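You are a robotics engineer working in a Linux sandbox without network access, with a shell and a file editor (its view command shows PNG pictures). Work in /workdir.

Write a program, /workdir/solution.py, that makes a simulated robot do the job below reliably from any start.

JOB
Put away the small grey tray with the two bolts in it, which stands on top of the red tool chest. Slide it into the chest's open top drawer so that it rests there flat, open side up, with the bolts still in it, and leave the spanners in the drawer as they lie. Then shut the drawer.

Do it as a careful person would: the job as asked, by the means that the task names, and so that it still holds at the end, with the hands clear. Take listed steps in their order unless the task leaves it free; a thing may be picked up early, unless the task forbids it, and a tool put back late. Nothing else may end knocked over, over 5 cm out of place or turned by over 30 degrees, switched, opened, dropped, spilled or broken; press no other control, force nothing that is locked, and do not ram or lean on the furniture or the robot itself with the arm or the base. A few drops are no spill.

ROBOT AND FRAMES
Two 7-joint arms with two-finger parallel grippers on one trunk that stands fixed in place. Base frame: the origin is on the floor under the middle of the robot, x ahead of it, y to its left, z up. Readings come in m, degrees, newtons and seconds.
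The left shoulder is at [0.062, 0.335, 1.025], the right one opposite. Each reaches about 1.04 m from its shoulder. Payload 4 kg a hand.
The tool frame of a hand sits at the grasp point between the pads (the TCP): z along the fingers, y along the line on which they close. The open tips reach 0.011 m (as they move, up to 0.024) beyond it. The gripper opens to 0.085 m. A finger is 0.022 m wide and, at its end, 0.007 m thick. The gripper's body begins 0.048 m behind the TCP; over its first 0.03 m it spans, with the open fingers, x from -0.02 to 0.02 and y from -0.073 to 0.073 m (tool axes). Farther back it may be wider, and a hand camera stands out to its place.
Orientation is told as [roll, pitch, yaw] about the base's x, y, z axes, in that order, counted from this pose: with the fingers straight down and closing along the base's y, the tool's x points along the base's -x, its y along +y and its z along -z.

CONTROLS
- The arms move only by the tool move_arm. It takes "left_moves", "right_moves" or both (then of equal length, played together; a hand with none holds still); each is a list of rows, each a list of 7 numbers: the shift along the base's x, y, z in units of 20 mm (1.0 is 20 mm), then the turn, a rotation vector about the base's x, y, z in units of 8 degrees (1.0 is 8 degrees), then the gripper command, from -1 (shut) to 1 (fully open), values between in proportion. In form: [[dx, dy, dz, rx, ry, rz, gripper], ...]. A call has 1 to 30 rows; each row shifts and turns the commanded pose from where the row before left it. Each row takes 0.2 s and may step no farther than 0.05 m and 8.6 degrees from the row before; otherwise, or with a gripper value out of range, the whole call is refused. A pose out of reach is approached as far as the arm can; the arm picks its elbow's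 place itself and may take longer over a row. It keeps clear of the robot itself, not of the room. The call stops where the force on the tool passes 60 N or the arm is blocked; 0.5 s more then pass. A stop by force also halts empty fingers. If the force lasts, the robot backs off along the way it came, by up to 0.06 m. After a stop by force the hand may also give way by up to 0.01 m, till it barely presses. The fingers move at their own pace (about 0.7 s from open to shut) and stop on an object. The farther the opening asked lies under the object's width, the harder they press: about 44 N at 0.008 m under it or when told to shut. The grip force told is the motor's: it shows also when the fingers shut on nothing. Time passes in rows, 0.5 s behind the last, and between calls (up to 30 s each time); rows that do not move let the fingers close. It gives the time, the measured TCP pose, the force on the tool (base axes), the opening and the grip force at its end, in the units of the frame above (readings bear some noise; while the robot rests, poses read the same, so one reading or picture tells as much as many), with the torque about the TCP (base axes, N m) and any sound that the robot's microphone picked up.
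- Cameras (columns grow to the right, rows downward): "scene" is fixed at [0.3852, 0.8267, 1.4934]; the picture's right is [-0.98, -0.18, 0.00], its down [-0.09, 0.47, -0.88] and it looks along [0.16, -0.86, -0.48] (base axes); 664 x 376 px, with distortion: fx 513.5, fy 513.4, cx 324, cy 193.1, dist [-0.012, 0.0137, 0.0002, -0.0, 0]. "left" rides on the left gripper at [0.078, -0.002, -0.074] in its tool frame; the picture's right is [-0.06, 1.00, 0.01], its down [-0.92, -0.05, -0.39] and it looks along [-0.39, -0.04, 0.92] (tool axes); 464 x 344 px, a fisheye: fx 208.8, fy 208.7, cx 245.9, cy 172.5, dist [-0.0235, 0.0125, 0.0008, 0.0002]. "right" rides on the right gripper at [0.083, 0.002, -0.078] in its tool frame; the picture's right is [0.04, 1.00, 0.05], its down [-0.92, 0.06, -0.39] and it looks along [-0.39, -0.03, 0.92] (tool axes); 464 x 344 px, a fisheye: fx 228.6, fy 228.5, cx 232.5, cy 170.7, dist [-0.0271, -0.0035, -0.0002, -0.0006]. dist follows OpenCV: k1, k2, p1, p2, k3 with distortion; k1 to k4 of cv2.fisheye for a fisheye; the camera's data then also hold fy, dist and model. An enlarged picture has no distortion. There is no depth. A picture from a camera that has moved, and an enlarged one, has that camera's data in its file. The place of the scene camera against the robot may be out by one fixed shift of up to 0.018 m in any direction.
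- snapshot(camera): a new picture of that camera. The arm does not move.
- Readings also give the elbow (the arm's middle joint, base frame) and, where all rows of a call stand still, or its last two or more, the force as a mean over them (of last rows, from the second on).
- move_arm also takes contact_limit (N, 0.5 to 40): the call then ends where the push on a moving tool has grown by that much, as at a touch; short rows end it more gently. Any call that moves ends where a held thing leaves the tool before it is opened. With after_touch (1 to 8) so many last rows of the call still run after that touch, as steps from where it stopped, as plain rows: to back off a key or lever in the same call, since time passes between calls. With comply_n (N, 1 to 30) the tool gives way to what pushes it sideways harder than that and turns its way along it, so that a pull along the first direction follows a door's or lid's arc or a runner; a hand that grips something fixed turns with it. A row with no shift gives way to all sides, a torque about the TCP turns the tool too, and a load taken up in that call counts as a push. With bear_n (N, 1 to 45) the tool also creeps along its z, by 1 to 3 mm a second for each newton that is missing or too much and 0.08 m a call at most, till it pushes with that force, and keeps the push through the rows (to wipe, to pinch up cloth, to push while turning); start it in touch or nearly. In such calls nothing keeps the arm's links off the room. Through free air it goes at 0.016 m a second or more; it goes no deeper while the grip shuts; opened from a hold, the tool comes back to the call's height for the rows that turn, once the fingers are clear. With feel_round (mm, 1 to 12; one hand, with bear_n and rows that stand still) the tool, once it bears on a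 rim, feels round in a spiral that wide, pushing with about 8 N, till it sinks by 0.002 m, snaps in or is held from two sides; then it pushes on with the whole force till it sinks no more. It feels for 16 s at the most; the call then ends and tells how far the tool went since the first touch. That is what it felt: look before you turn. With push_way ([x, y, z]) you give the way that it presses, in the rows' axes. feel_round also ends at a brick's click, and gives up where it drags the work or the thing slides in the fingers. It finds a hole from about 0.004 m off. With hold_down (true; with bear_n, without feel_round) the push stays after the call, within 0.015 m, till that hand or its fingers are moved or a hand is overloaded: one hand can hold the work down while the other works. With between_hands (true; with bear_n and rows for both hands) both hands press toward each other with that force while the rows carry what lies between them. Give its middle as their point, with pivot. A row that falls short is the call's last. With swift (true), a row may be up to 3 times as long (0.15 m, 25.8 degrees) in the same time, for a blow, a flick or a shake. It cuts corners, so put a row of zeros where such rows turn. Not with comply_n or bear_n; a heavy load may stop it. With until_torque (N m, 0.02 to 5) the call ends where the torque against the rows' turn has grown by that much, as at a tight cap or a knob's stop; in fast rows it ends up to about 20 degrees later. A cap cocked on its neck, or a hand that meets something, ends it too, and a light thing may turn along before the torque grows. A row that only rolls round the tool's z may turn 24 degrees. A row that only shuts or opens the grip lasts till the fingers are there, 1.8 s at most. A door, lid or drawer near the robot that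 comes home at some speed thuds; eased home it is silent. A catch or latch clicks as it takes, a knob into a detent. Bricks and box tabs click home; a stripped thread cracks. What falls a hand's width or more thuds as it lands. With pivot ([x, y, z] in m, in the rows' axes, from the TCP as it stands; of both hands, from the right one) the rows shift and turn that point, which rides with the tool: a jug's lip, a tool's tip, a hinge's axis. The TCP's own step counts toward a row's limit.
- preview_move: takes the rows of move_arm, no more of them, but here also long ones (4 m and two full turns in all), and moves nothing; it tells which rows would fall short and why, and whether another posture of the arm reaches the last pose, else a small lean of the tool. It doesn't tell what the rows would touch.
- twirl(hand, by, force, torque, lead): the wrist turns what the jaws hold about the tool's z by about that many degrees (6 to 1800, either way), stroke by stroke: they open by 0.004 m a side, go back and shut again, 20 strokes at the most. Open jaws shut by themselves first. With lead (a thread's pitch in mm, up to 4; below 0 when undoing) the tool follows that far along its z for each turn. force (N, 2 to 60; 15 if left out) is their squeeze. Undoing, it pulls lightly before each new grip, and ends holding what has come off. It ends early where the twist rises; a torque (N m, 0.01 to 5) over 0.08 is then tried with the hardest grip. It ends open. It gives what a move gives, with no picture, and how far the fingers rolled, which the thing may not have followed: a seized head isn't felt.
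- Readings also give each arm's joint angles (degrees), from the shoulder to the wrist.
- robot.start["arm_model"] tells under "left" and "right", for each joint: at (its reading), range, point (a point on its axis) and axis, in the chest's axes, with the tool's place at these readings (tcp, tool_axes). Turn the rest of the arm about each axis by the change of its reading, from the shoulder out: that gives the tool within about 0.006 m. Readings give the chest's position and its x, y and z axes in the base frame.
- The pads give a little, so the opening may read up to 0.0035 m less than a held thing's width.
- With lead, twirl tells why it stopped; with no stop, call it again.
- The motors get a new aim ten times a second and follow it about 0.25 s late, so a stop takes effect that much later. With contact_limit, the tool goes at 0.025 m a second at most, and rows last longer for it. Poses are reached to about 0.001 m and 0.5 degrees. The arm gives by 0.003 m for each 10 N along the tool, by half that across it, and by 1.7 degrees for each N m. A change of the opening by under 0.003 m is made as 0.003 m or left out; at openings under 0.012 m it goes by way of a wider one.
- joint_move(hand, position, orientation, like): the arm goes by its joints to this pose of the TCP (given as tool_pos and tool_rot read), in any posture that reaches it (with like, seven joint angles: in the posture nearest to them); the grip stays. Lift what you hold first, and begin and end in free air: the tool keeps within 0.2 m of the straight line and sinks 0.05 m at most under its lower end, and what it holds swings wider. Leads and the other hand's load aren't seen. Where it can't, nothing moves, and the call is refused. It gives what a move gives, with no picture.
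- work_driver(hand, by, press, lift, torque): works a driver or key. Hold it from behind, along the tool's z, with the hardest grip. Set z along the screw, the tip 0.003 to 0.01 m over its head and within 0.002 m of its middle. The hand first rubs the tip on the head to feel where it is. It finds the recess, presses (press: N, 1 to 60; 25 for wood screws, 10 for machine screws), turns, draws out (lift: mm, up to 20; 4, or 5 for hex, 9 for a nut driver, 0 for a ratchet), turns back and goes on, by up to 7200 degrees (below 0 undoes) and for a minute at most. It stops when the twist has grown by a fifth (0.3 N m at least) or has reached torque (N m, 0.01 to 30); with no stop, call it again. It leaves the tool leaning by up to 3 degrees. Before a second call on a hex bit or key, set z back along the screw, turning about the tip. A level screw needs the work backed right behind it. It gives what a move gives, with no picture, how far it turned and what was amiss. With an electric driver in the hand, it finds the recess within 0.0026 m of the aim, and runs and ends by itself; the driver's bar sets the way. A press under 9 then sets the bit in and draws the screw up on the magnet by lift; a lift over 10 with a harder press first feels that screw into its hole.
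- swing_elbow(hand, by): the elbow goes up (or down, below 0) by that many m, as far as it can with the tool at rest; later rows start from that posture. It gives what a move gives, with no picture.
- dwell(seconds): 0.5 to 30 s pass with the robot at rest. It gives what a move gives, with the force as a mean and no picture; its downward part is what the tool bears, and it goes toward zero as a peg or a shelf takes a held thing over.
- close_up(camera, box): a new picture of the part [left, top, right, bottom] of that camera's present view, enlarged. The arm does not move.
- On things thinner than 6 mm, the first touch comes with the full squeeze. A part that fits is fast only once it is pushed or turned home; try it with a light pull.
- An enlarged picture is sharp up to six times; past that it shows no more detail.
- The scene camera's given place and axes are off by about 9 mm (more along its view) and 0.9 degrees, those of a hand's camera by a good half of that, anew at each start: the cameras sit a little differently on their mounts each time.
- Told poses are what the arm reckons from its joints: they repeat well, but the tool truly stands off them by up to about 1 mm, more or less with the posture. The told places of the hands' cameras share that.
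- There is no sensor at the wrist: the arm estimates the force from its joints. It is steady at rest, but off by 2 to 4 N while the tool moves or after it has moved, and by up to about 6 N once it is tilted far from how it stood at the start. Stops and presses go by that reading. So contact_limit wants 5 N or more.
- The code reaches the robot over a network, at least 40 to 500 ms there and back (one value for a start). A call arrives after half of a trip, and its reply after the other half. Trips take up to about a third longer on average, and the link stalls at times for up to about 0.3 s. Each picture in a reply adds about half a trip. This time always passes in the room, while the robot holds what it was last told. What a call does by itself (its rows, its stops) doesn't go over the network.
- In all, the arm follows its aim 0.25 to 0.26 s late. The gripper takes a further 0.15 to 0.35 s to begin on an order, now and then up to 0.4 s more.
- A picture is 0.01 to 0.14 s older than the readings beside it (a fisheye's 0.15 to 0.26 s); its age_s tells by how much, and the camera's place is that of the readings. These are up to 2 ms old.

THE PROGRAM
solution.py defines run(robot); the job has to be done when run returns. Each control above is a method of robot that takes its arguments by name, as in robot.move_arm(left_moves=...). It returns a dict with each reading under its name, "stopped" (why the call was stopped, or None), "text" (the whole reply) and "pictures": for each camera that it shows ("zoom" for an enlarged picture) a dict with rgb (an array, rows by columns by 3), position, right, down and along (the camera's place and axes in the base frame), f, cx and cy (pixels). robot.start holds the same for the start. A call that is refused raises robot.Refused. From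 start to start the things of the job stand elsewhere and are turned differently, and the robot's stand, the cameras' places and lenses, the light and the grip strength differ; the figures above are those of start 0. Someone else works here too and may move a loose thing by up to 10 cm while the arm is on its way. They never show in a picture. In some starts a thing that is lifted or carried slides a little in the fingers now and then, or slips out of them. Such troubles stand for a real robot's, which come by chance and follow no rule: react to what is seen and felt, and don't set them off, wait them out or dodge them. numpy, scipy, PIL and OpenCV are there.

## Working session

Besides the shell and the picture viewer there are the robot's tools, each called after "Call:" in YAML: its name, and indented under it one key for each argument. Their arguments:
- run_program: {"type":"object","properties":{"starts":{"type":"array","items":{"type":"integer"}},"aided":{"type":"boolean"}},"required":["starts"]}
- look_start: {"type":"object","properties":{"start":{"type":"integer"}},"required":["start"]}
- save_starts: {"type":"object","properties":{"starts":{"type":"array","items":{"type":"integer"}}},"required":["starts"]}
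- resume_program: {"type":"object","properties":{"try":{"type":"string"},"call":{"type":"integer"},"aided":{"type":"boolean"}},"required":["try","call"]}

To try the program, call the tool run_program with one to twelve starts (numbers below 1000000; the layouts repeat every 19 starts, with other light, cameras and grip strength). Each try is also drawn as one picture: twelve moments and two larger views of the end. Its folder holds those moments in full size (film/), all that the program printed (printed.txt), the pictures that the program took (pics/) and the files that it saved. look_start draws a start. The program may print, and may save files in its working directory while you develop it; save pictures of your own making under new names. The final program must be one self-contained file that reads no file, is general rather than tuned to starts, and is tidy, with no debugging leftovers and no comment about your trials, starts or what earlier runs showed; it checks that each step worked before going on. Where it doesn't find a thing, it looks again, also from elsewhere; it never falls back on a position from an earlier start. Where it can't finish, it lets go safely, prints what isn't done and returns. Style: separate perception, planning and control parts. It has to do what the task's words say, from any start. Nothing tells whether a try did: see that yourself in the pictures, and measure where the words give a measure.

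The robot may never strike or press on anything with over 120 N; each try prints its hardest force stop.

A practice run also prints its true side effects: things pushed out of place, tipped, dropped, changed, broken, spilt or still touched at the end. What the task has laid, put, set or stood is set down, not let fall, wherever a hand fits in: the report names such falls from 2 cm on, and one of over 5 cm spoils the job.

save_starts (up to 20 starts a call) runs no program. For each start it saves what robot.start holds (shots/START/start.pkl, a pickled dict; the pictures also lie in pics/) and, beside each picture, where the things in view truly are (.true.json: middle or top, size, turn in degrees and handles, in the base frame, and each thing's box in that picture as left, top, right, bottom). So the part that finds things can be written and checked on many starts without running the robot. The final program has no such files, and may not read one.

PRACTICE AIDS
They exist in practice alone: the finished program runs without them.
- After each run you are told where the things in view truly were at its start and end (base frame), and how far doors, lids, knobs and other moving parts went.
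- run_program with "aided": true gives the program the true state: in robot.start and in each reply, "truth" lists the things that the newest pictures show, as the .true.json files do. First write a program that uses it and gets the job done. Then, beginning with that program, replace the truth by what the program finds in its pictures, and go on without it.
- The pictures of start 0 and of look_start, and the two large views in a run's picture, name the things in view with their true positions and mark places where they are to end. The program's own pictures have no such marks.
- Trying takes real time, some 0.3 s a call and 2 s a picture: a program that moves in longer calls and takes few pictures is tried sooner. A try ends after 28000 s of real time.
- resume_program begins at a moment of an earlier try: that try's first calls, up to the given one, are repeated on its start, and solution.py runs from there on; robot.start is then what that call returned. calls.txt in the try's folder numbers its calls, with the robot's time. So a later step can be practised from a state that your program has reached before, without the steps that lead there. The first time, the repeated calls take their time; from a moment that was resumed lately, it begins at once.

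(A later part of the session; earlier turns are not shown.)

```bash
cd /workdir; python3 -c "
import pickle,cv2,numpy as np
ims=[]
for s in [1,2,3,8,13,14]:
    d=pickle.load(open(f'shots/{s}/start.pkl','rb'))
    for c in ['left','right']:
        im=d['pictures'][c]['rgb'][...,::-1].copy()
        cv2.putText(im,str(s)+c,(10,30),0,1,(0,255,255),2)
        ims.append(im)
cv2.imwrite(f'dev/h.png',np.vstack([np.hstack(ims[3*i:3*i+3]) for i in range(4)]))
for s in range(19):
    d=pickle.load(open(f'shots/{s}/start.pkl','rb'))
    print(s,[(d['pictures'][c]['f'],) for c in d['pictures']],d['left_tool_rot'],d['right_tool_rot'],d['left_joint angles'],d['right_joint angles'], np.round(d['pictures']['right']['position']-d['right_tool_pos'],3),d['pictures']['right']['along'])
"; cat shots/5/pics/000_scene.true.json
```

```text
0 [(513.5,), (228.6,), (208.8,)] [0.1, 0.0, 0.1] [0.0, 0.0, 0.0] [27.6, 2.1, -3.1, 77.8, 0.2, 100.1, 149.2] [32.9, 5.2, -0.3, 74.2, 0.0, 100.6, 146.7] [-0.082  0.002  0.079] [ 0.3858 -0.0276 -0.9222]
1 [(518.6,), (206.7,), (224.8,)] [0.0, 0.0, 0.0] [-0.1, -0.1, -0.2] [-16.9, -1.9, 2.4, 79.2, 0.1, 102.8, -160.7] [39.6, 31.2, -0.8, 44.8, 0.5, 104.0, 139.6] [-0.08  -0.     0.075] [ 0.397  -0.0049 -0.9178]
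2 [(497.3,), (203.0,), (220.0,)] [-0.1, 0.0, 0.1] [0.1, -0.1, 0.0] [6.3, 16.6, -28.4, 72.4, 7.8, 92.8, 146.6] [30.5, 2.0, 0.6, 73.8, -0.1, 104.2, 150.1] [-0.081  0.004  0.075] [ 0.4195 -0.0514 -0.9063]
3 [(518.6,), (223.0,), (206.6,)] [0.0, 0.0, 0.0] [0.1, -0.1, -0.1] [33.0, 7.9, -2.8, 70.3, 0.4, 101.7, 144.2] [-1.9, 15.0, -35.2, 74.5, 8.6, 93.0, 148.1] [-0.079  0.007  0.078] [ 0.4869  0.0525 -0.8719]
4 [(513.5,), (225.6,), (210.3,)] [-0.1, 0.0, -0.1] [0.1, -0.1, 0.1] [123.1, -16.4, 87.6, 79.6, 16.6, 100.6, 147.6] [33.9, 8.1, -2.8, 79.5, 0.4, 92.3, 143.4] [-0.085 -0.003  0.08 ] [ 0.359   0.0226 -0.933 ]
5 [(539.7,), (210.8,), (207.3,)] [0.0, -0.1, 0.0] [0.0, -0.1, -0.1] [0.0, 10.1, -25.2, 77.8, 4.3, 92.9, 155.5] [3.6, 13.6, -26.7, 73.8, 6.1, 93.9, 150.6] [-0.079 -0.001  0.08 ] [ 0.453   0.0204 -0.8913]
6 [(503.4,), (213.8,), (208.6,)] [0.0, 0.0, 0.1] [0.0, 0.0, 0.0] [28.9, 1.0, -0.8, 79.0, 0.0, 100.0, 150.3] [-2.5, 12.9, -32.3, 76.2, 6.9, 92.8, 151.1] [-0.076  0.004  0.08 ] [ 0.4615  0.0161 -0.887 ]
7 [(513.5,), (206.9,), (204.2,)] [0.0, -0.1, -0.1] [0.0, 0.0, 0.0] [26.7, 10.1, -13.5, 70.2, 2.4, 99.9, 140.5] [31.6, 6.0, -2.8, 74.5, 0.3, 99.5, 145.7] [-0.077  0.007  0.075] [ 0.4094  0.0477 -0.9111]
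8 [(500.2,), (213.0,), (207.3,)] [0.0, 0.0, 0.0] [0.1, 0.0, -0.2] [31.2, -0.3, 2.5, 80.8, 0.0, 99.5, 151.3] [28.0, 8.5, -10.0, 76.8, 1.5, 94.8, 142.0] [-0.078  0.003  0.078] [ 0.3752 -0.0389 -0.9261]
9 [(513.5,), (205.4,), (210.1,)] [0.0, 0.0, 0.0] [0.0, 0.0, 0.1] [35.0, 9.7, -2.4, 68.8, 0.4, 101.4, 142.6] [-25.3, 12.1, -54.6, 81.4, 9.9, 91.5, 151.6] [-0.083 -0.004  0.076] [ 0.3769 -0.0316 -0.9257]
10 [(508.4,), (207.8,), (216.0,)] [0.0, 0.0, 0.0] [0.0, 0.0, 0.0] [32.8, -0.4, 5.0, 74.7, 0.0, 105.8, 152.2] [33.5, 5.6, -0.4, 76.3, 0.0, 98.1, 146.1] [-0.076 -0.006  0.081] [ 0.4451  0.0258 -0.8951]
11 [(503.4,), (203.3,), (213.6,)] [0.1, 0.0, 0.0] [0.0, 0.0, 0.0] [3.3, 4.1, -11.9, 78.9, 1.0, 97.1, 164.9] [31.6, 7.6, -4.0, 70.4, 0.5, 102.0, 144.5] [-0.082  0.002  0.076] [ 0.4246  0.0537 -0.9038]
12 [(503.4,), (220.2,), (213.3,)] [0.0, 0.0, 0.0] [0.0, 0.0, 0.0] [21.6, 7.8, -16.3, 76.1, 2.2, 96.4, 142.5] [27.0, 0.2, -2.1, 81.4, 0.0, 98.4, 150.9] [-0.077 -0.001  0.078] [ 0.4778  0.0662 -0.876 ]
13 [(513.5,), (208.3,), (221.3,)] [0.0, 0.0, 0.0] [-0.1, 0.0, 0.0] [6.0, 11.9, -21.3, 74.2, 4.3, 94.6, 153.6] [9.2, 6.8, -28.7, 80.4, 3.3, 93.7, 142.5] [-0.078 -0.002  0.078] [ 0.4009 -0.0163 -0.9159]
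14 [(503.4,), (202.8,), (203.5,)] [0.0, 0.1, 0.0] [0.0, 0.1, 0.0] [-2.7, 14.5, -35.1, 74.7, 8.2, 93.4, 148.9] [-17.1, 14.4, -50.4, 77.5, 11.0, 93.3, 148.2] [-0.078  0.004  0.08 ] [ 0.3536  0.0571 -0.9336]
15 [(518.6,), (213.0,), (203.0,)] [0.0, 0.0, 0.0] [0.0, 0.0, 0.0] [30.8, 6.2, -4.1, 77.2, 0.4, 96.6, 145.1] [28.6, 3.3, -2.9, 74.2, 0.2, 102.5, 148.5] [-0.08  -0.005  0.075] [ 0.4631  0.0666 -0.8838]
16 [(523.8,), (206.6,), (215.9,)] [0.0, 0.0, -0.1] [0.0, 0.0, 0.0] [42.6, -0.9, 14.5, 76.5, 0.2, 104.4, 152.0] [34.1, 9.3, -3.0, 69.5, 0.5, 101.3, 143.0] [-0.075 -0.005  0.075] [ 0.4951 -0.0704 -0.866 ]
17 [(503.4,), (220.4,), (215.8,)] [0.0, 0.0, 0.0] [0.0, 0.0, 0.0] [0.9, 14.3, -31.1, 73.6, 7.3, 94.0, 149.4] [-24.1, 15.2, -59.0, 77.8, 13.1, 94.1, 146.9] [-0.084 -0.     0.079] [ 0.4068  0.0497 -0.9122]
18 [(503.4,), (210.8,), (199.8,)] [0.1, 0.0, 0.1] [0.0, 0.0, 0.0] [28.7, 1.7, -1.0, 73.9, 0.1, 104.4, 150.2] [-1.4, 13.6, -32.4, 75.3, 7.3, 93.1, 150.2] [-0.081  0.005  0.077] [ 0.4264 -0.0678 -0.902 ]
{"time_s": 0.0, "things": [{"name": "bolt tray", "centre": [0.808, 0.005, 0.976], "size": [0.122, 0.096, 0.028], "yaw": -75.0, "tilt": 0, "foot_top_z": [0.961, 0.99], "box": [403, 226, 467, 297]}, {"name": "red chest first drawer inside", "top": [0.626, 0.09, 0.81], "size": [0.576, 0.32], "yaw": -68.0}, {"name": "red chest first drawer", "centre": [0.585, 0.074, 0.835], "handles": [[0.422, 0.008, 0.882]], "moves": "slides", "axis": [-0.93, -0.37, 0.0], "now": 0.2797, "shut_open": [0.0, 0.328], "box": [225, 117, 421, 380]}, {"name": "combination spanner", "centre": [0.489, 0.035, 0.813], "size": [0.151, 0.016, 0.005], "yaw": -69.0, "tilt": 0, "foot_top_z": [0.81, 0.815], "box": [270, 220, 277, 282]}, {"name": "combination spanner", "centre": [0.52, 0.048, 0.813], "size": [0.173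, 0.02, 0.005], "yaw": -68.0, "tilt": 0, "foot_top_z": [0.81, 0.816], "box": [284, 215, 295, 285]}, {"name": "combination spanner", "centre": [0.555, 0.062, 0.813], "size": [0.207, 0.026, 0.006], "yaw": -69.0, "tilt": 0, "foot_top_z": [0.81, 0.816], "box": [300, 207, 315, 292]}, {"name": "combination spanner", "centre": [0.601, 0.08, 0.814], "size": [0.252, 0.034, 0.007], "yaw": -68.0, "tilt": 0, "foot_top_z": [0.81, 0.817], "box": [319, 197, 343, 301]}, {"name": "combination spanner", "centre": [0.643, 0.097, 0.814], "size": [0.275, 0.038, 0.007], "yaw": -69.0, "tilt": 0, "foot_top_z": [0.81, 0.818], "box": [340, 192, 366, 304]}, {"name": "ratchet", "centre": [0.789, 0.295, 0.978], "size": [0.258, 0.037, 0.033], "yaw": -101.0, "tilt": 1, "foot_top_z": [0.959, 0.996], "box": [419, 99, 476, 189]}, {"name": "hex bolt", "centre": [0.79, 0.0, 0.973], "size": [0.023, 0.02, 0.053], "yaw": 27.0, "tilt": 96, "foot_top_z": [0.956, 0.991], "box": [415, 245, 428, 276]}, {"name": "combination spanner", "centre": [0.701, 0.12, 0.814], "size": [0.309, 0.044, 0.008], "yaw": -66.0, "tilt": 0, "foot_top_z": [0.81, 0.818], "box": [362, 184, 404, 310]}]}
```

View /workdir/dev/h.png

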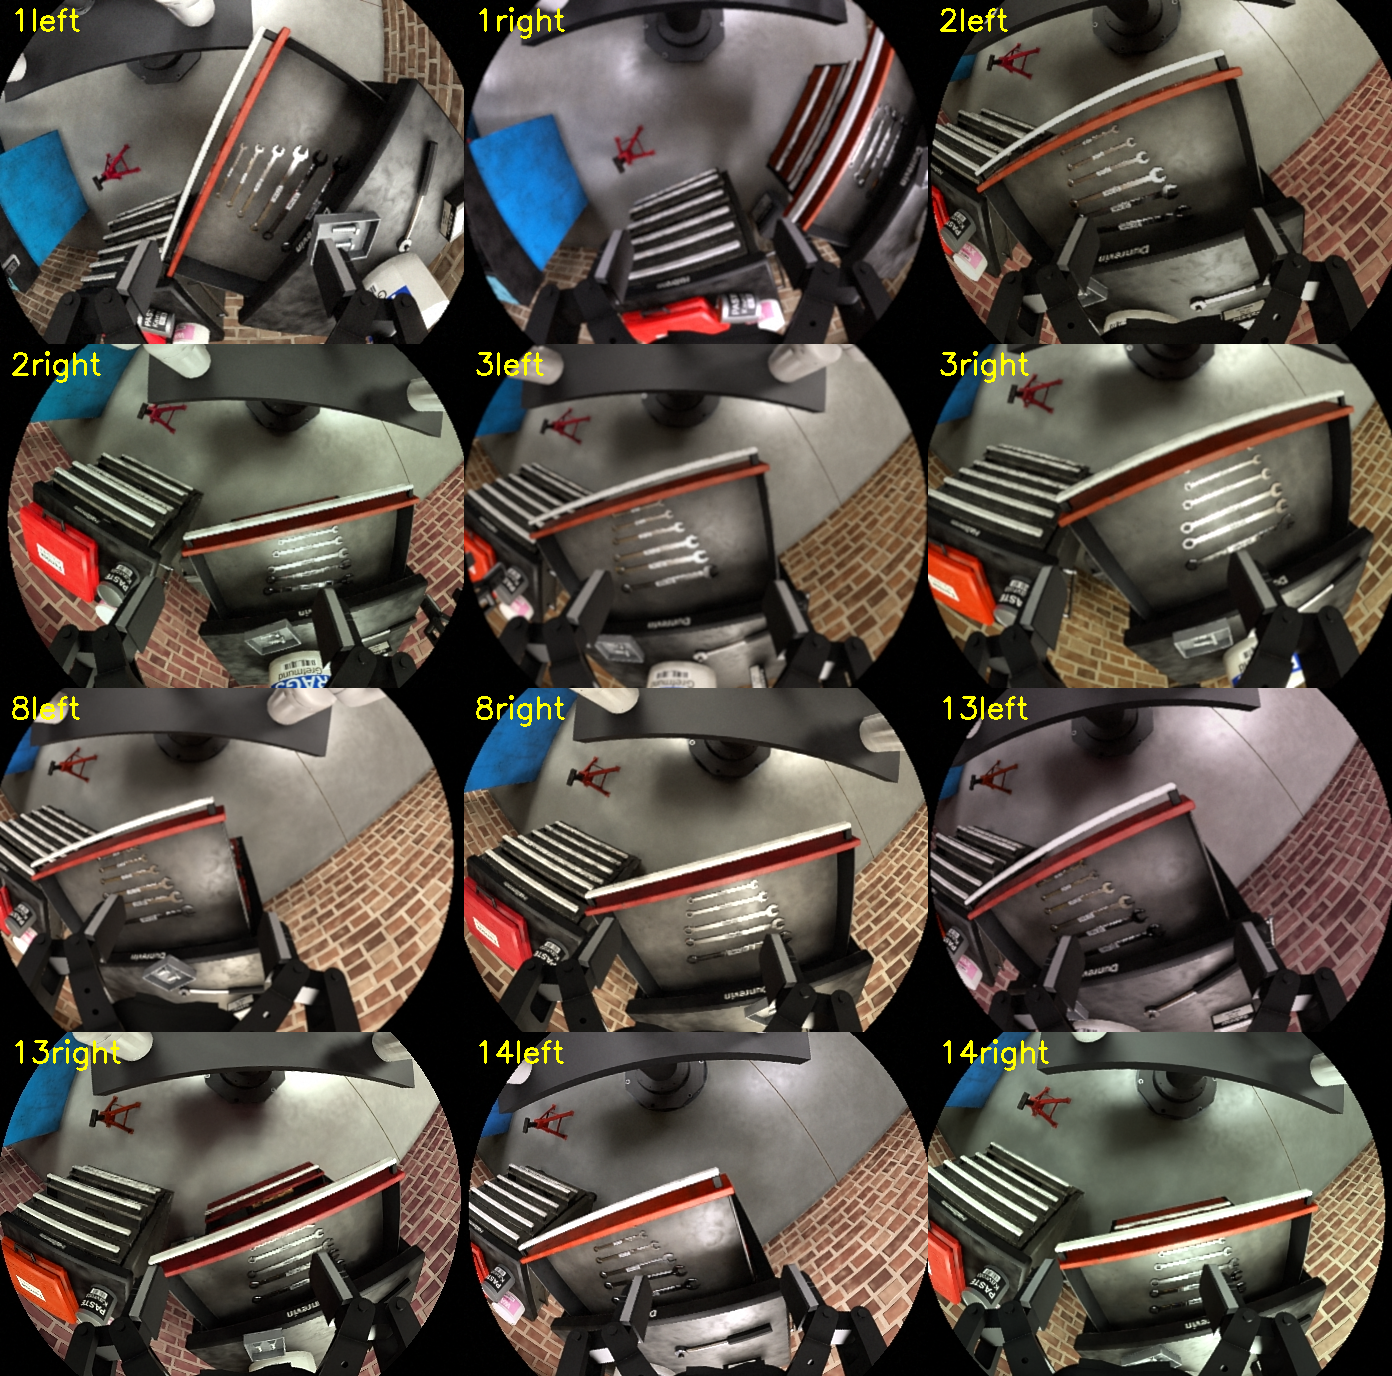

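Call:
look_start:
  start: 1

```text
t: 0.0
left_tool_pos: [0.3371, 0.4263, 1.2055]
left_tool_rot: [0.0, 0.0, 0.0]
left_ft_force: [0.0, 0.0, 0.0]
left_moment: [0.0, 0.0, 0.0]
left_grip_width: 0.085
left_grasp_force: 0.1
left_joint angles: [-16.9, -1.9, 2.4, 79.2, 0.1, 102.8, -160.7]
left_elbow: [0.045, 0.3311, 1.4451]
right_tool_pos: [0.4601, 0.0064, 1.1515]
right_tool_rot: [-0.1, -0.1, -0.2]
right_ft_force: [0.0, 0.0, 0.0]
right_moment: [0.0, 0.0, 0.0]
right_grip_width: 0.085
right_grasp_force: 0.0
right_joint angles: [39.6, 31.2, -0.8, 44.8, 0.5, 104.0, 139.6]
right_elbow: [0.231, -0.195, 1.3848]
chest position: [0.0001, -0.0002, 1.0248]
chest axes: [[1.0, -0.0005, 0.0], [0.0005, 1.0, 0.0], [0.0, 0.0, 1.0]]
pictures: runs/002_start1/pics/000_scene.png, runs/002_start1/pics/000_right.png, runs/002_start1/pics/000_left.png
```

```bash
cd /workdir; cat > dev/lib0.py <<'E'
import numpy as np, cv2, pickle
from scipy.spatial.transform import Rotation as Rot
DOWN=np.diag([-1.,1.,-1.])
def pose(r,h):
    return np.array(r[h+'_tool_pos']), Rot.from_euler('xyz',r[h+'_tool_rot'],degrees=True).as_matrix()@DOWN
def lean(head,tilt):
    a,t=np.radians([head,tilt])
    f=np.array([np.cos(a),np.sin(a),0]);up=np.array([0,0,1.])
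    z=f*np.sin(t)-up*np.cos(t); x=f*np.cos(t)+up*np.sin(t)
    return np.c_[x,np.cross(z,x),z]
class R:
    def __init__(s,robot):
        s.robot=robot;s.last=robot.start;s.g={'left':1.,'right':1.};s.log=[('start',robot.start)]
    def rows(s,h,p,Rm,step=.04,turn=8):
        p0,R0=pose(s.last,h)
        if Rm is None:Rm=R0
        rv=Rot.from_matrix(Rm@R0.T).as_rotvec(degrees=True);d=np.array(p)-p0
        n=max(1,int(np.ceil(max(np.linalg.norm(d)/step,np.linalg.norm(rv)/turn))))
        return [[*map(float,d/n/.02),*map(float,rv/n/8),s.g[h]]]*n
    def go(s,h,p,Rm=None,step=.04,turn=8,**k):
        rows=s.rows(h,p,Rm,step,turn)
        for i in range(0,len(rows),30):
            s.last=s.robot.move_arm(**{h+'_moves':rows[i:i+30]},**k);s.log.append(('move',s.last))
            print('go',h,np.round(p,3),s.last[h+'_tool_pos'],s.last[h+'_joint angles'],s.last[h+'_ft_force'],s.last['stopped'],list(s.last['pictures']),s.last['t'])
            if s.last['stopped']:break
        return s.last
    def jm(s,h,p,Rm,like=None):
        e=Rot.from_matrix(Rm@DOWN).as_euler('xyz',degrees=True)
        k={'like':like} if like else {}
        s.last=s.robot.joint_move(hand=h,position=list(map(float,p)),orientation=e.tolist(),**k);s.log.append(('jm',s.last))
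        print(s.last['text'])
    def snap(s,c):
        r=s.robot.snapshot(camera=c);s.log.append(('snap',r));return r
    def zoom(s,c,b):
        r=s.robot.close_up(camera=c,box=[int(x) for x in b]);s.log.append(('zoom',r));return r
    def save(s):
        pickle.dump(s.log,open('log.pkl','wb'))
E
cat dev/lib0.py > solution.py; cat >> solution.py <<'E'
def run(robot):
    r=R(robot)
    try:
        print(robot.start.get('truth'))
        x=r.zoom('scene',[360,0,580,200]);print(x['text'],x.keys())
        r.jm('right',[.40,-.25,1.15],lean(25,20),like=[0,10,0,80,0,80,0])
        r.jm('left',[.40,.25,1.15],lean(0,20),like=[0,10,0,80,0,80,0])
        x=r.snap('right');print(x['text'],x.keys())
        x=r.go('right',[.55,-.15,1.05],lean(25,40));print(x['text'])
        r.snap('right')
        r.go('right',[.74,-.03,1.08],lean(25,40))
        r.snap('right')
        r.zoom('right',[130,90,330,290])
        r.go('right',[.58,-.05,.97],lean(25,75))
        r.snap('right')
        r.go('right',[.58,-.12,.98],lean(-30,40))
        r.snap('right')
        r.go('right',[.58,-.12,1.0],lean(90,55))
        r.snap('right')
        r.go('right',[.55,-.05,1.05],lean(0,0))
        r.snap('scene')
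        r.zoom('scene',[200,20,440,220])
        r.g['right']=-1.
        r.go('right',[.55,-.05,1.05],lean(90,0))
        r.snap('scene')
        r.zoom('scene',[200,20,440,220])
        r.snap('right')
    finally: r.save()
E
```

```text
(no output)
```

Call:
run_program:
  starts: [0]
  aided: true

```text
start 0: the program ran to its end; ended at 43 s after 22 calls; force stops 0; side effects: none; picture: runs/003_start0/film.png
truly, at the start (base frame, m): bolt tray middle [0.811, 0.015, 0.975], turned 87.0 degrees; red chest first drawer inside top [0.625, 0.073, 0.81], turned -65.0 degrees; red chest first drawer middle [0.586, 0.054, 0.834], slid to 0.29 (shut 0.0, open 0.328); combination spanner middle [0.491, 0.01, 0.812], turned -65.0 degrees; combination spanner middle [0.522, 0.024, 0.812], turned -65.0 degrees
truly, at the end (base frame, m): bolt tray middle [0.811, 0.015, 0.975], turned 87.0 degrees; red chest first drawer inside top [0.625, 0.073, 0.81], turned -65.0 degrees; red chest first drawer middle [0.586, 0.054, 0.834], slid to 0.29 (shut 0.0, open 0.328); combination spanner middle [0.522, 0.024, 0.812], turned -65.0 degrees; combination spanner middle [0.491, 0.01, 0.812], turned -65.0 degrees; combination spanner middle [0.556, 0.04, 0.812], turned -65.0 degrees; hex bolt middle [0.794, 0.016, 0.972], turned -171.0 degrees; combination spanner middle [0.601, 0.061, 0.813], turned -64.0 degrees; combination spanner middle [0.642, 0.08, 0.813], turned -66.0 degrees; hex bolt middle [0.83, 0.014, 0.972], turned -171.0 degrees; combination spanner middle [0.699, 0.107, 0.813], turned -63.0 degrees; ratchet middle [0.728, 0.284, 0.977], turned -52.0 degrees
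truly, parts that move: red chest first drawer slides from 0 (shut) to 328 (open) mm: 290 at the start, 290 to 290 on the way, 290 at the end
est position: [-0.0001, -0.0, 1.025]
chest axes: [[1.0, 0.0, 0.0], [0.0, 1.0, 0.0], [0.0, 0.0, 1.0]]
t: 17.0
left_tool_pos: [0.4004, 0.2502, 1.1504]
left_tool_rot: [-0.2, 20.0, 180.0]
left_ft_force: [-0.9, 0.0, 0.4]
left_moment: [0.09, -0.25, 0.14]
left_grip_width: 0.0852
left_grasp_force: 0.0
left_joint angles: [7.7, -9.0, -8.7, 98.7, 4.6, 71.1, -17.4]
left_elbow: [-0.0051, 0.3441, 1.44]
right_tool_pos: [0.4005, -0.2496, 1.15]
right_tool_rot: [0.0, 19.7, -154.9]
right_ft_force: [0.2, 1.5, -0.8]
right_moment: [-0.23, -0.06, 0.02]
right_grip_width: 0.0852
right_grasp_force: 0.0
right_joint angles: [7.5, -9.0, -0.4, 98.9, -6.1, 71.3, 18.1]
right_elbow: [-0.005, -0.344, 1.44]
chest position: [-0.0001, -0.0, 1.025]
chest axes: [[1.0, 0.0, 0.0], [0.0, 1.0, 0.0], [0.0, 0.0, 1.0]]
taken dict_keys(['stopped', 'text', 'taken', 'truth', 'pictures'])
go right [ 0.55 -0.15  1.05] [0.549, -0.1507, 1.0493] [11.8, 7.0, -5.8, 113.1, -12.3, 20.4, 17.7] [-1.4, 0.6, -0.6] None [] 19.7
t: 19.7
left_tool_pos: [0.4004, 0.2502, 1.1505]
left_tool_rot: [-0.1, 20.0, 180.0]
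left_ft_force: [-1.1, -0.1, 0.0]
left_moment: [0.18, -0.22, 0.0]
left_grip_width: 0.0852
left_grasp_force: 0.0
left_joint angles: [7.8, -9.0, -8.7, 98.7, 4.6, 71.1, -17.4]
left_elbow: [-0.0051, 0.3441, 1.44]
right_tool_pos: [0.549, -0.1507, 1.0493]
right_tool_rot: [0.0, 40.3, -155.1]
right_ft_force: [-1.4, 0.6, -0.6]
right_moment: [0.0, -0.34, 0.03]
right_grip_width: 0.0852
right_grasp_force: 0.0
right_joint angles: [11.8, 7.0, -5.8, 113.1, -12.3, 20.4, 17.7]
right_elbow: [0.11, -0.325, 1.443]
right joints allow a turn about the tool's z of: [240.0, -230.0]
chest position: [-0.0001, -0.0, 1.025]
chest axes: [[1.0, 0.0, 0.0], [0.0, 1.0, 0.0], [0.0, 0.0, 1.0]]
go right [ 0.74 -0.03  1.08] [0.7405, -0.03, 1.08] [23.7, 34.1, 0.8, 66.0, -2.4, 40.2, 3.0] [-0.4, 2.1, -1.4] None [] 22.2
go right [ 0.58 -0.05  0.97] [0.5787, -0.0501, 0.9705] [34.1, 36.7, 3.4, 136.2, -6.0, -67.8, -1.3] [0.4, 1.1, -0.5] None [] 25.8
go right [ 0.58 -0.12  0.98] [0.5798, -0.12, 0.9798] [43.6, 29.0, 3.1, 94.9, -132.4, -52.3, 79.9] [1.4, 1.5, -1.1] None [] 29.4
go right [ 0.58 -0.12  1.  ] [0.5806, -0.1202, 1.0011] [6.6, 39.2, 19.4, 86.3, -66.9, 83.4, 126.4] [-0.7, 3.3, -0.9] None [] 34.0
go right [ 0.55 -0.05  1.05] [0.5493, -0.0501, 1.0508] [51.6, 41.8, 52.7, 55.5, -32.1, 95.2, -10.5] [-1.7, 1.0, -0.5] None [] 38.0
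go right [ 0.55 -0.05  1.05] [0.551, -0.0503, 1.0492] [44.4, 38.4, 33.8, 54.9, -20.2, 91.7, 72.8] [0.9, 1.4, -0.5] None [] 42.0
```

```bash
cd /workdir; ls -R runs/003_start0 | head -70; cat runs/003_start0/calls.txt | cut -c1-150 | head -8; cat runs/003_start0/pics/*zoom*.json; cat > dev/mont.py <<'E'
import sys,cv2,numpy as np
def mont(ims,out,cols=3,w=464,h=344):
    T=[]
    for im in ims:
        s=min(w/im.shape[1],h/im.shape[0]);im=cv2.resize(im,None,fx=s,fy=s,interpolation=cv2.INTER_AREA if s<1 else cv2.INTER_CUBIC)[:h,:w]
        t=np.zeros((h,w,3),np.uint8);t[:im.shape[0],:im.shape[1]]=im if im.ndim==3 else im[...,None];T.append(t)
    while len(T)%cols:T.append(np.zeros_like(T[0]))
    cv2.imwrite(out,np.vstack([np.hstack(T[i:i+cols]) for i in range(0,len(T),cols)]))
if __name__=='__main__':
    mont([cv2.imread(f) for f in sys.argv[5:]],sys.argv[1],*map(int,sys.argv[2:5]))
E
python3 dev/mont.py dev/a.png 3 464 344 runs/003_start0/pics/*right.png; python3 dev/mont.py dev/b.png 2 640 560 runs/003_start0/pics/*zoom*.png
```

```text
runs/003_start0:
calls.txt
film
film.png
log.pkl
pics
printed.txt
solution.py

runs/003_start0/film:
00_0s.png
01_8s.png
02_8s.png
03_17s.png
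04_22s.png
05_29s.png
06_29s.png
07_38s.png
08_38s.png
09_42s.png
10_42s.png
11_43s.png

runs/003_start0/pics:
000_left.json
000_left.png
000_right.json
000_right.png
000_scene.json
000_scene.png
001_zoom.json
001_zoom.png
006_right.json
006_right.png
008_right.json
008_right.png
011_right.json
011_right.png
012_zoom.json
012_zoom.png
014_right.json
014_right.png
017_right.json
017_right.png
019_right.json
019_right.png
022_scene.json
022_scene.png
023_zoom.json
023_zoom.png
025_scene.json
025_scene.png
026_zoom.json
026_zoom.png
027_right.json
027_right.png
1 0.2 s close_up
2 7.7 s joint_move
3 17.0 s joint_move
4 17.3 s snapshot
5 19.7 s move_arm
6 20.0 s snapshot
7 22.2 s move_arm
8 22.4 s snapshot
{"position": [0.3852, 0.8267, 1.4934], "right": [-0.9829, -0.1841, 0.0], "down": [-0.0888, 0.474, -0.876], "along": [0.1613, -0.8611, -0.4822], "f": 964.1, "cx": 57.1, "cy": 363.6, "age_s": 0.051}{"position": [0.7526, -0.0262, 1.1931], "right": [0.4794, -0.8776, -0.0089], "down": [-0.8395, -0.4557, -0.2959], "along": [0.2557, 0.1493, -0.9551], "f": 437.0, "cx": 238.8, "cy": 180.6, "age_s": 0.176}{"position": [0.3852, 0.8267, 1.4934], "right": [-0.9829, -0.1841, 0.0], "down": [-0.0888, 0.474, -0.876], "along": [0.1613, -0.8611, -0.4822], "f": 965.3, "cx": 339.4, "cy": 326.0, "age_s": 0.105}{"position": [0.3852, 0.8267, 1.4934], "right": [-0.9829, -0.1841, 0.0], "down": [-0.0888, 0.474, -0.876], "along": [0.1613, -0.8611, -0.4822], "f": 965.3, "cx": 339.4, "cy": 326.0, "age_s": 0.051}
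```

View /workdir/dev/a.png

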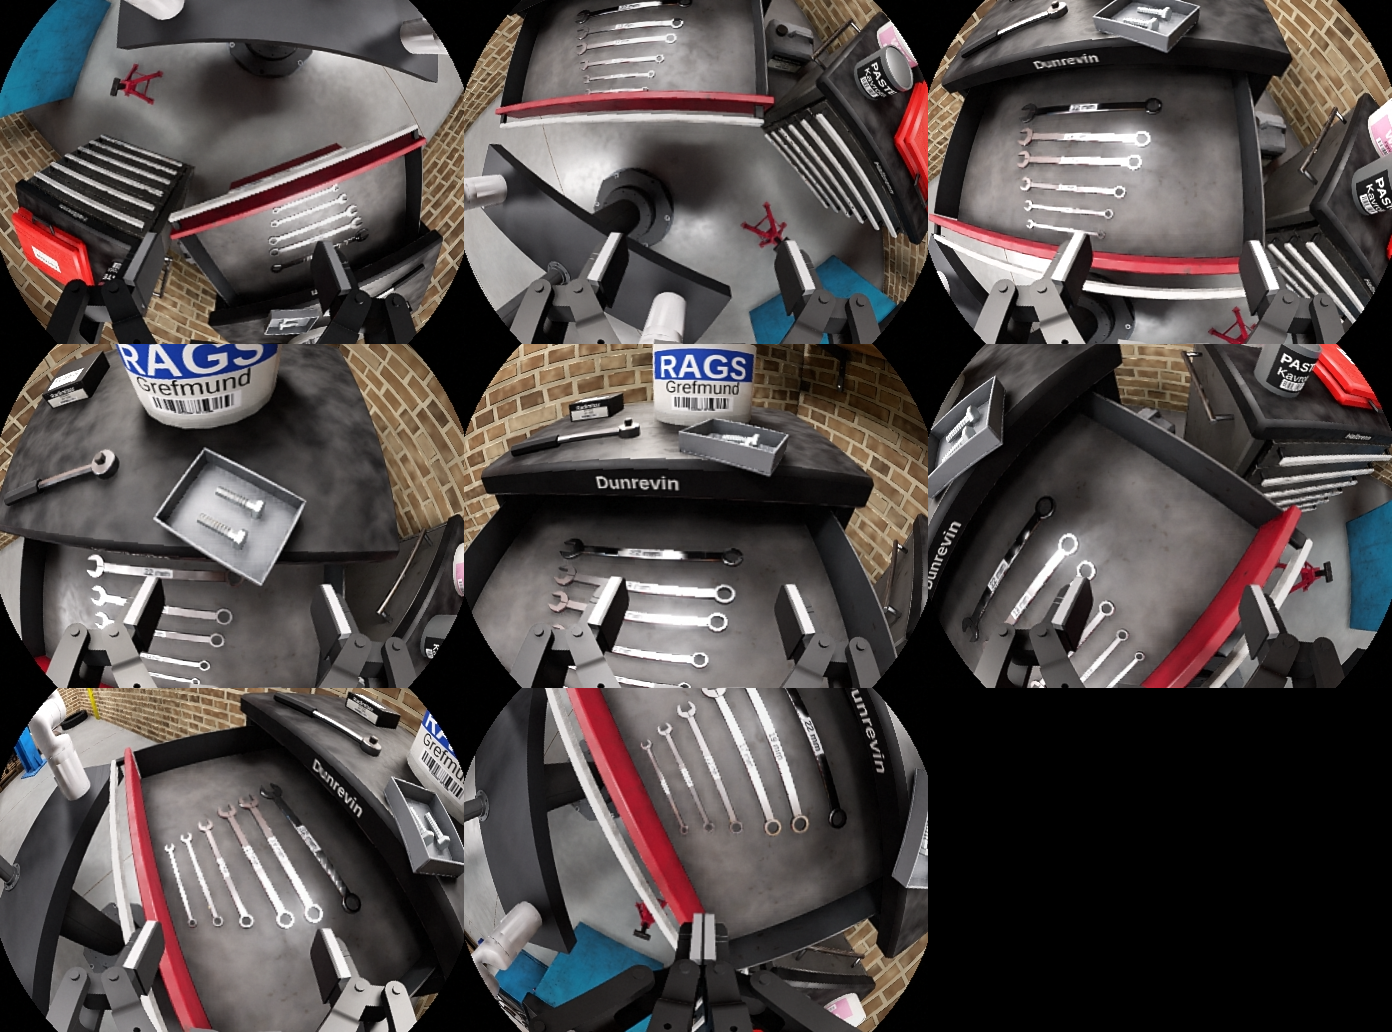

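View /workdir/dev/b.png

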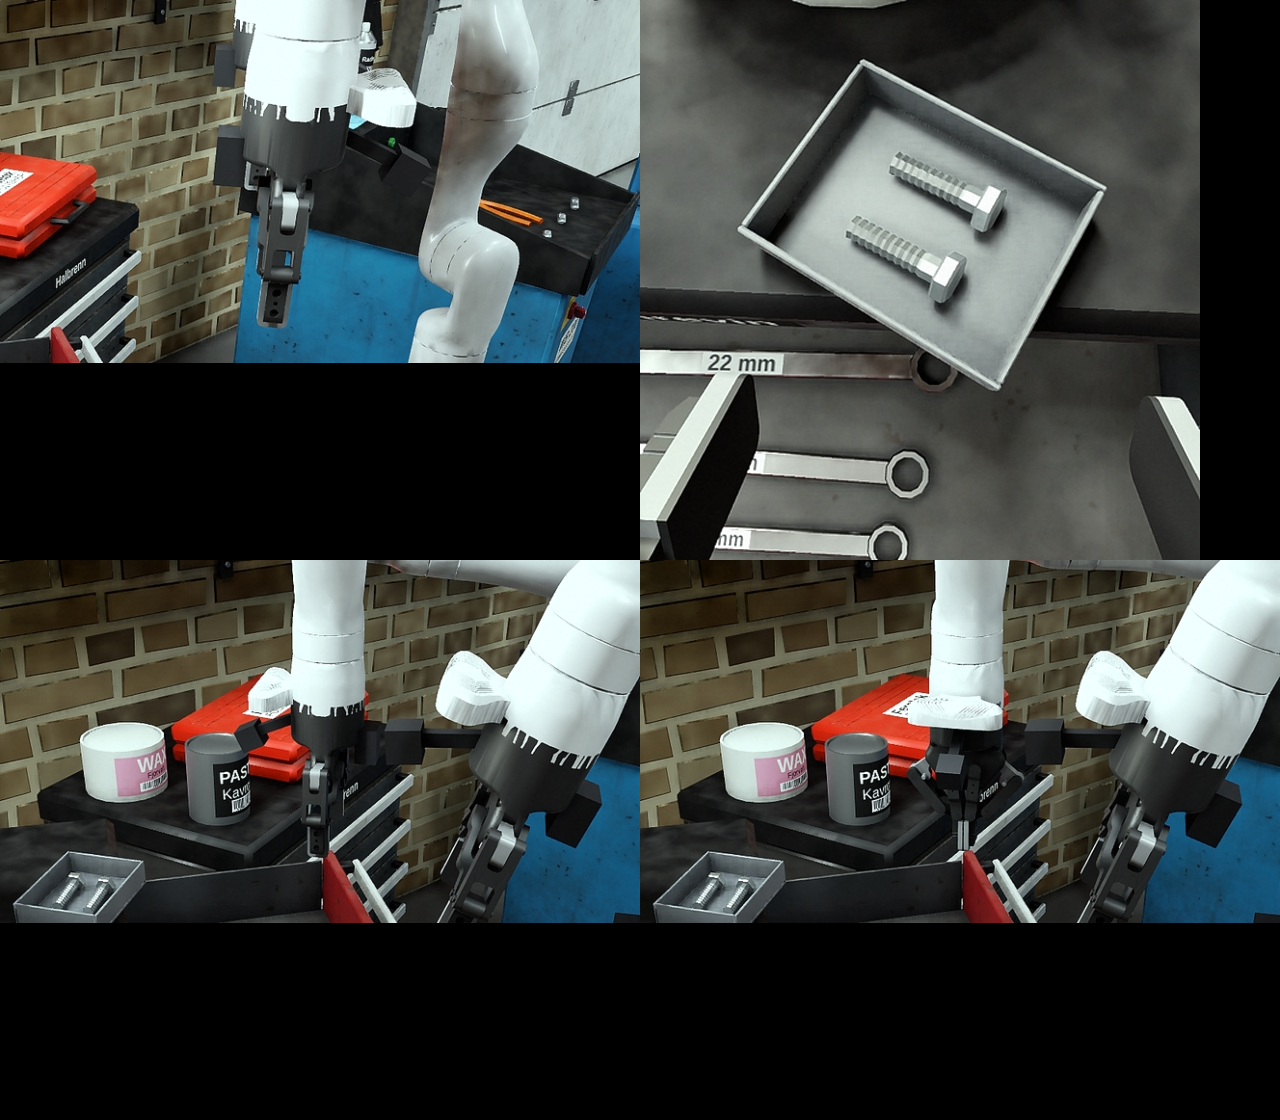

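```bash
cd /workdir; cat > dev/cam.py <<'E'
import numpy as np, cv2
class View:
    def __init__(s,p):
        s.rgb=p['rgb'];s.o=np.array(p['position'],float)
        M=np.c_[p['right'],p['down'],p['along']];U,_,V=np.linalg.svd(M);s.R=U@V
        s.f=np.array([p['f'],p.get('fy',p['f'])]);s.c=np.array([p['cx'],p['cy']]);s.model=p.get('model');s.k=p.get('dist')
    def project(s,P):
        q=(np.asarray(P,float)-s.o)@s.R
        if s.model=='fisheye':
            r=np.hypot(q[...,0],q[...,1])+1e-12;t=np.arctan2(r,q[...,2]);t2=t*t;k=s.k
            n=q[...,:2]*(t*(1+t2*(k[0]+t2*(k[1]+t2*(k[2]+t2*k[3]))))/r)[...,None]
        else:
            n=q[...,:2]/np.maximum(q[...,2:],1e-6)
            if s.k is not None:
                r2=(n*n).sum(-1,keepdims=True);n=n*(1+r2*(s.k[0]+r2*s.k[1]))
        return n*s.f+s.c
    def ray(s,px):
        n=(np.asarray(px,float)-s.c)/s.f
        if s.model=='fisheye':
            d=np.linalg.norm(n,axis=-1)+1e-12;t=d.copy();k=s.k
            for _ in range(8):
                t2=t*t;t=d/(1+t2*(k[0]+t2*(k[1]+t2*(k[2]+t2*k[3]))))
            q=np.concatenate([n*(np.sin(t)/d)[...,None],np.cos(t)[...,None]],-1)
        else:
            q=np.concatenate([n,np.ones_like(n[...,:1])],-1);q/=np.linalg.norm(q,axis=-1,keepdims=True)
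        return q@s.R.T
    def plane(s,o,a,b,ra,rb,res):
        A,B=np.meshgrid(np.arange(*ra,res),np.arange(*rb,res))
        px=s.project(o+A[...,None]*a+B[...,None]*b).astype(np.float32)
        return cv2.remap(s.rgb,px[...,0],px[...,1],cv2.INTER_CUBIC)
def grid(im,ra,rb,res,step=.02,gamma=.6):
    im=(255*(im[...,::-1]/255.)**gamma).astype(np.uint8).copy();o=im.copy()
    for a in np.arange(np.ceil(ra[0]/step)*step,ra[1],step):
        x=int(round((a-ra[0])/res));cv2.line(o,(x,0),(x,9999),(0,255,0),1)
    for a in np.arange(np.ceil(rb[0]/step)*step,rb[1],step):
        x=int(round((a-rb[0])/res));cv2.line(o,(0,x),(9999,x),(0,255,0),1)
    im=cv2.addWeighted(im,.7,o,.3,0)
    for a in np.arange(np.ceil(ra[0]/step)*step,ra[1],step):
        cv2.putText(im,'%d'%round(a*1000),(int((a-ra[0])/res),10),0,.33,(0,255,255),1)
    for a in np.arange(np.ceil(rb[0]/step)*step,rb[1],step):
        cv2.putText(im,'%d'%round(a*1000),(0,int((a-rb[0])/res)),0,.33,(0,255,255),1)
    return im
E
cat > dev/m1.py <<'E'
import sys;sys.path.insert(0,'dev')
from lib0 import *;from cam import *
log=pickle.load(open('runs/003_start0/log.pkl','rb'))
Z=[];last=None
for k,r in log:
    if 'left_tool_pos' in r:last=r
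    if k=='zoom':Z.append((View(r['pictures']['zoom']),last));print(r['pictures']['zoom']['rgb'].shape)
out=[]
for i,h,ax in [(0,'left',0),(2,'left',0),(3,'right',1)]:
    v,l=Z[i];p,Rm=pose(l,h);ra=(-.1,.13);rb=(-.25,.04)
    out.append(grid(v.plane(p,Rm[:,ax],Rm[:,2],ra,rb,.0005),ra,rb,.0005))
cv2.imwrite('dev/a.png',np.hstack(out))
E
python3 dev/m1.py
```

```text
(377, 664, 3)
(464, 464, 3)
(377, 664, 3)
(377, 664, 3)
```

View /workdir/dev/a.png

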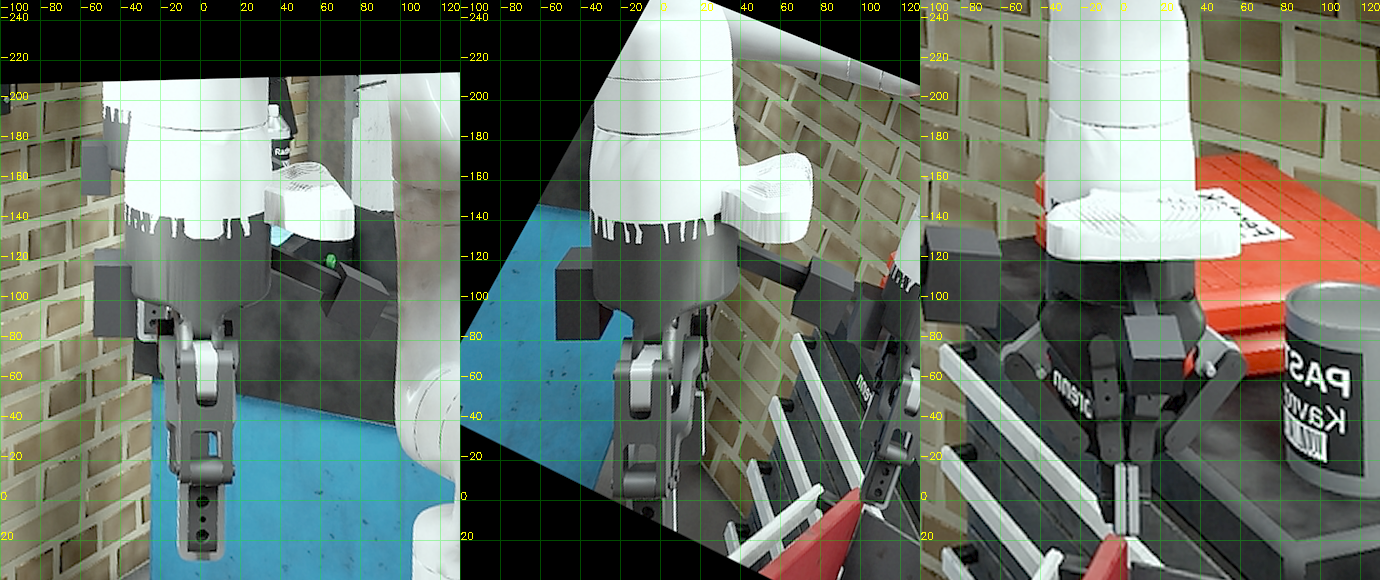

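```bash
cd /workdir; cat > dev/m2.py <<'E'
import sys;sys.path.insert(0,'dev')
from lib0 import *;from cam import *
log=pickle.load(open('runs/003_start0/log.pkl','rb'))
V=[View(r['pictures']['right']) for k,r in log if 'right' in r['pictures']]
h=np.array([.426,-.021,.88]);a=np.radians(25.2);u=np.array([np.cos(a),np.sin(a),0]);v=np.array([-u[1],u[0],0]);z=np.array([0,0,1.])
ra=(-.36,.36);rb=(-.04,.1)
out=[grid(V[i].plane(h+z*dz,v,u,ra,rb,.0006),ra,rb,.0006) for i,dz in [(0,.02),(1,.02),(2,.02),(6,.02)]]
rb=(.26,.42)
out+=[grid(V[i].plane(h+z*dz,v,u,ra,rb,.0006),ra,rb,.0006) for i,dz in [(3,.08)]]
cv2.imwrite('dev/a.png',np.vstack(out))
E
python3 dev/m2.py
```

```text
(no output)
```

View /workdir/dev/a.png

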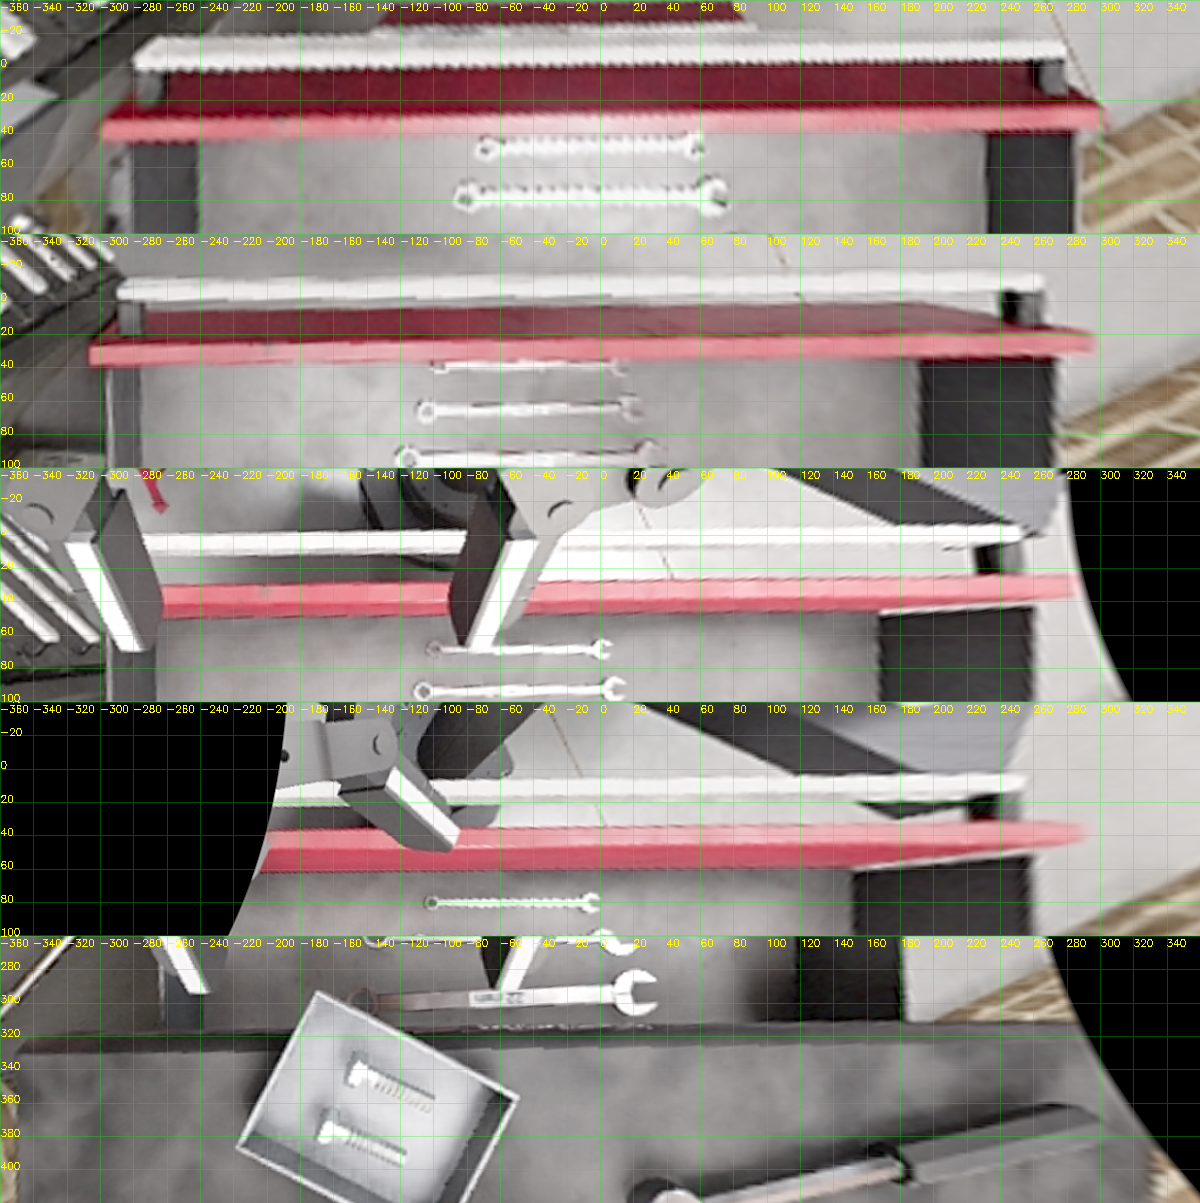

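Call:
save_starts:
  starts: [19,20,21,22,23,24,25,26,27,28,29,30,31,32,33,34,35,36,37,39]

```text
shots/19: start.pkl, pics/000_scene.true.json, pics/000_right.true.json, pics/000_left.true.json
shots/20: start.pkl, pics/000_scene.true.json, pics/000_right.true.json, pics/000_left.true.json
shots/21: start.pkl, pics/000_scene.true.json, pics/000_right.true.json, pics/000_left.true.json
shots/22: start.pkl, pics/000_scene.true.json, pics/000_right.true.json, pics/000_left.true.json
shots/23: start.pkl, pics/000_scene.true.json, pics/000_right.true.json, pics/000_left.true.json
shots/24: start.pkl, pics/000_scene.true.json, pics/000_right.true.json, pics/000_left.true.json
shots/25: start.pkl, pics/000_scene.true.json, pics/000_right.true.json, pics/000_left.true.json
shots/26: start.pkl, pics/000_scene.true.json, pics/000_right.true.json, pics/000_left.true.json
shots/27: start.pkl, pics/000_scene.true.json, pics/000_right.true.json, pics/000_left.true.json
shots/28: start.pkl, pics/000_scene.true.json, pics/000_right.true.json, pics/000_left.true.json
shots/29: start.pkl, pics/000_scene.true.json, pics/000_right.true.json, pics/000_left.true.json
shots/30: start.pkl, pics/000_scene.true.json, pics/000_right.true.json, pics/000_left.true.json
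shots/31: start.pkl, pics/000_scene.true.json, pics/000_right.true.json, pics/000_left.true.json
shots/32: start.pkl, pics/000_scene.true.json, pics/000_right.true.json, pics/000_left.true.json
shots/33: start.pkl, pics/000_scene.true.json, pics/000_right.true.json, pics/000_left.true.json
shots/34: start.pkl, pics/000_scene.true.json, pics/000_right.true.json, pics/000_left.true.json
shots/35: start.pkl, pics/000_scene.true.json, pics/000_right.true.json, pics/000_left.true.json
shots/36: start.pkl, pics/000_scene.true.json, pics/000_right.true.json, pics/000_left.true.json
shots/37: start.pkl, pics/000_scene.true.json, pics/000_right.true.json, pics/000_left.true.json
shots/39: start.pkl, pics/000_scene.true.json, pics/000_right.true.json, pics/000_left.true.json
```

Call:
save_starts:
  starts: [38,40,41,42,43,44,45,46,47,48,49,50,51,52,53,54,55,56,58,77]

```text
shots/38: start.pkl, pics/000_scene.true.json, pics/000_right.true.json, pics/000_left.true.json
shots/40: start.pkl, pics/000_scene.true.json, pics/000_right.true.json, pics/000_left.true.json
shots/41: start.pkl, pics/000_scene.true.json, pics/000_right.true.json, pics/000_left.true.json
shots/42: start.pkl, pics/000_scene.true.json, pics/000_right.true.json, pics/000_left.true.json
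shots/43: start.pkl, pics/000_scene.true.json, pics/000_right.true.json, pics/000_left.true.json
shots/44: start.pkl, pics/000_scene.true.json, pics/000_right.true.json, pics/000_left.true.json
shots/45: start.pkl, pics/000_scene.true.json, pics/000_right.true.json, pics/000_left.true.json
shots/46: start.pkl, pics/000_scene.true.json, pics/000_right.true.json, pics/000_left.true.json
shots/47: start.pkl, pics/000_scene.true.json, pics/000_right.true.json, pics/000_left.true.json
shots/48: start.pkl, pics/000_scene.true.json, pics/000_right.true.json, pics/000_left.true.json
shots/49: start.pkl, pics/000_scene.true.json, pics/000_right.true.json, pics/000_left.true.json
shots/50: start.pkl, pics/000_scene.true.json, pics/000_right.true.json, pics/000_left.true.json
shots/51: start.pkl, pics/000_scene.true.json, pics/000_right.true.json, pics/000_left.true.json
shots/52: start.pkl, pics/000_scene.true.json, pics/000_right.true.json, pics/000_left.true.json
shots/53: start.pkl, pics/000_scene.true.json, pics/000_right.true.json, pics/000_left.true.json
shots/54: start.pkl, pics/000_scene.true.json, pics/000_right.true.json, pics/000_left.true.json
shots/55: start.pkl, pics/000_scene.true.json, pics/000_right.true.json, pics/000_left.true.json
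shots/56: start.pkl, pics/000_scene.true.json, pics/000_right.true.json, pics/000_left.true.json
shots/58: start.pkl, pics/000_scene.true.json, pics/000_right.true.json, pics/000_left.true.json
shots/77: start.pkl, pics/000_scene.true.json, pics/000_right.true.json, pics/000_left.true.json
```

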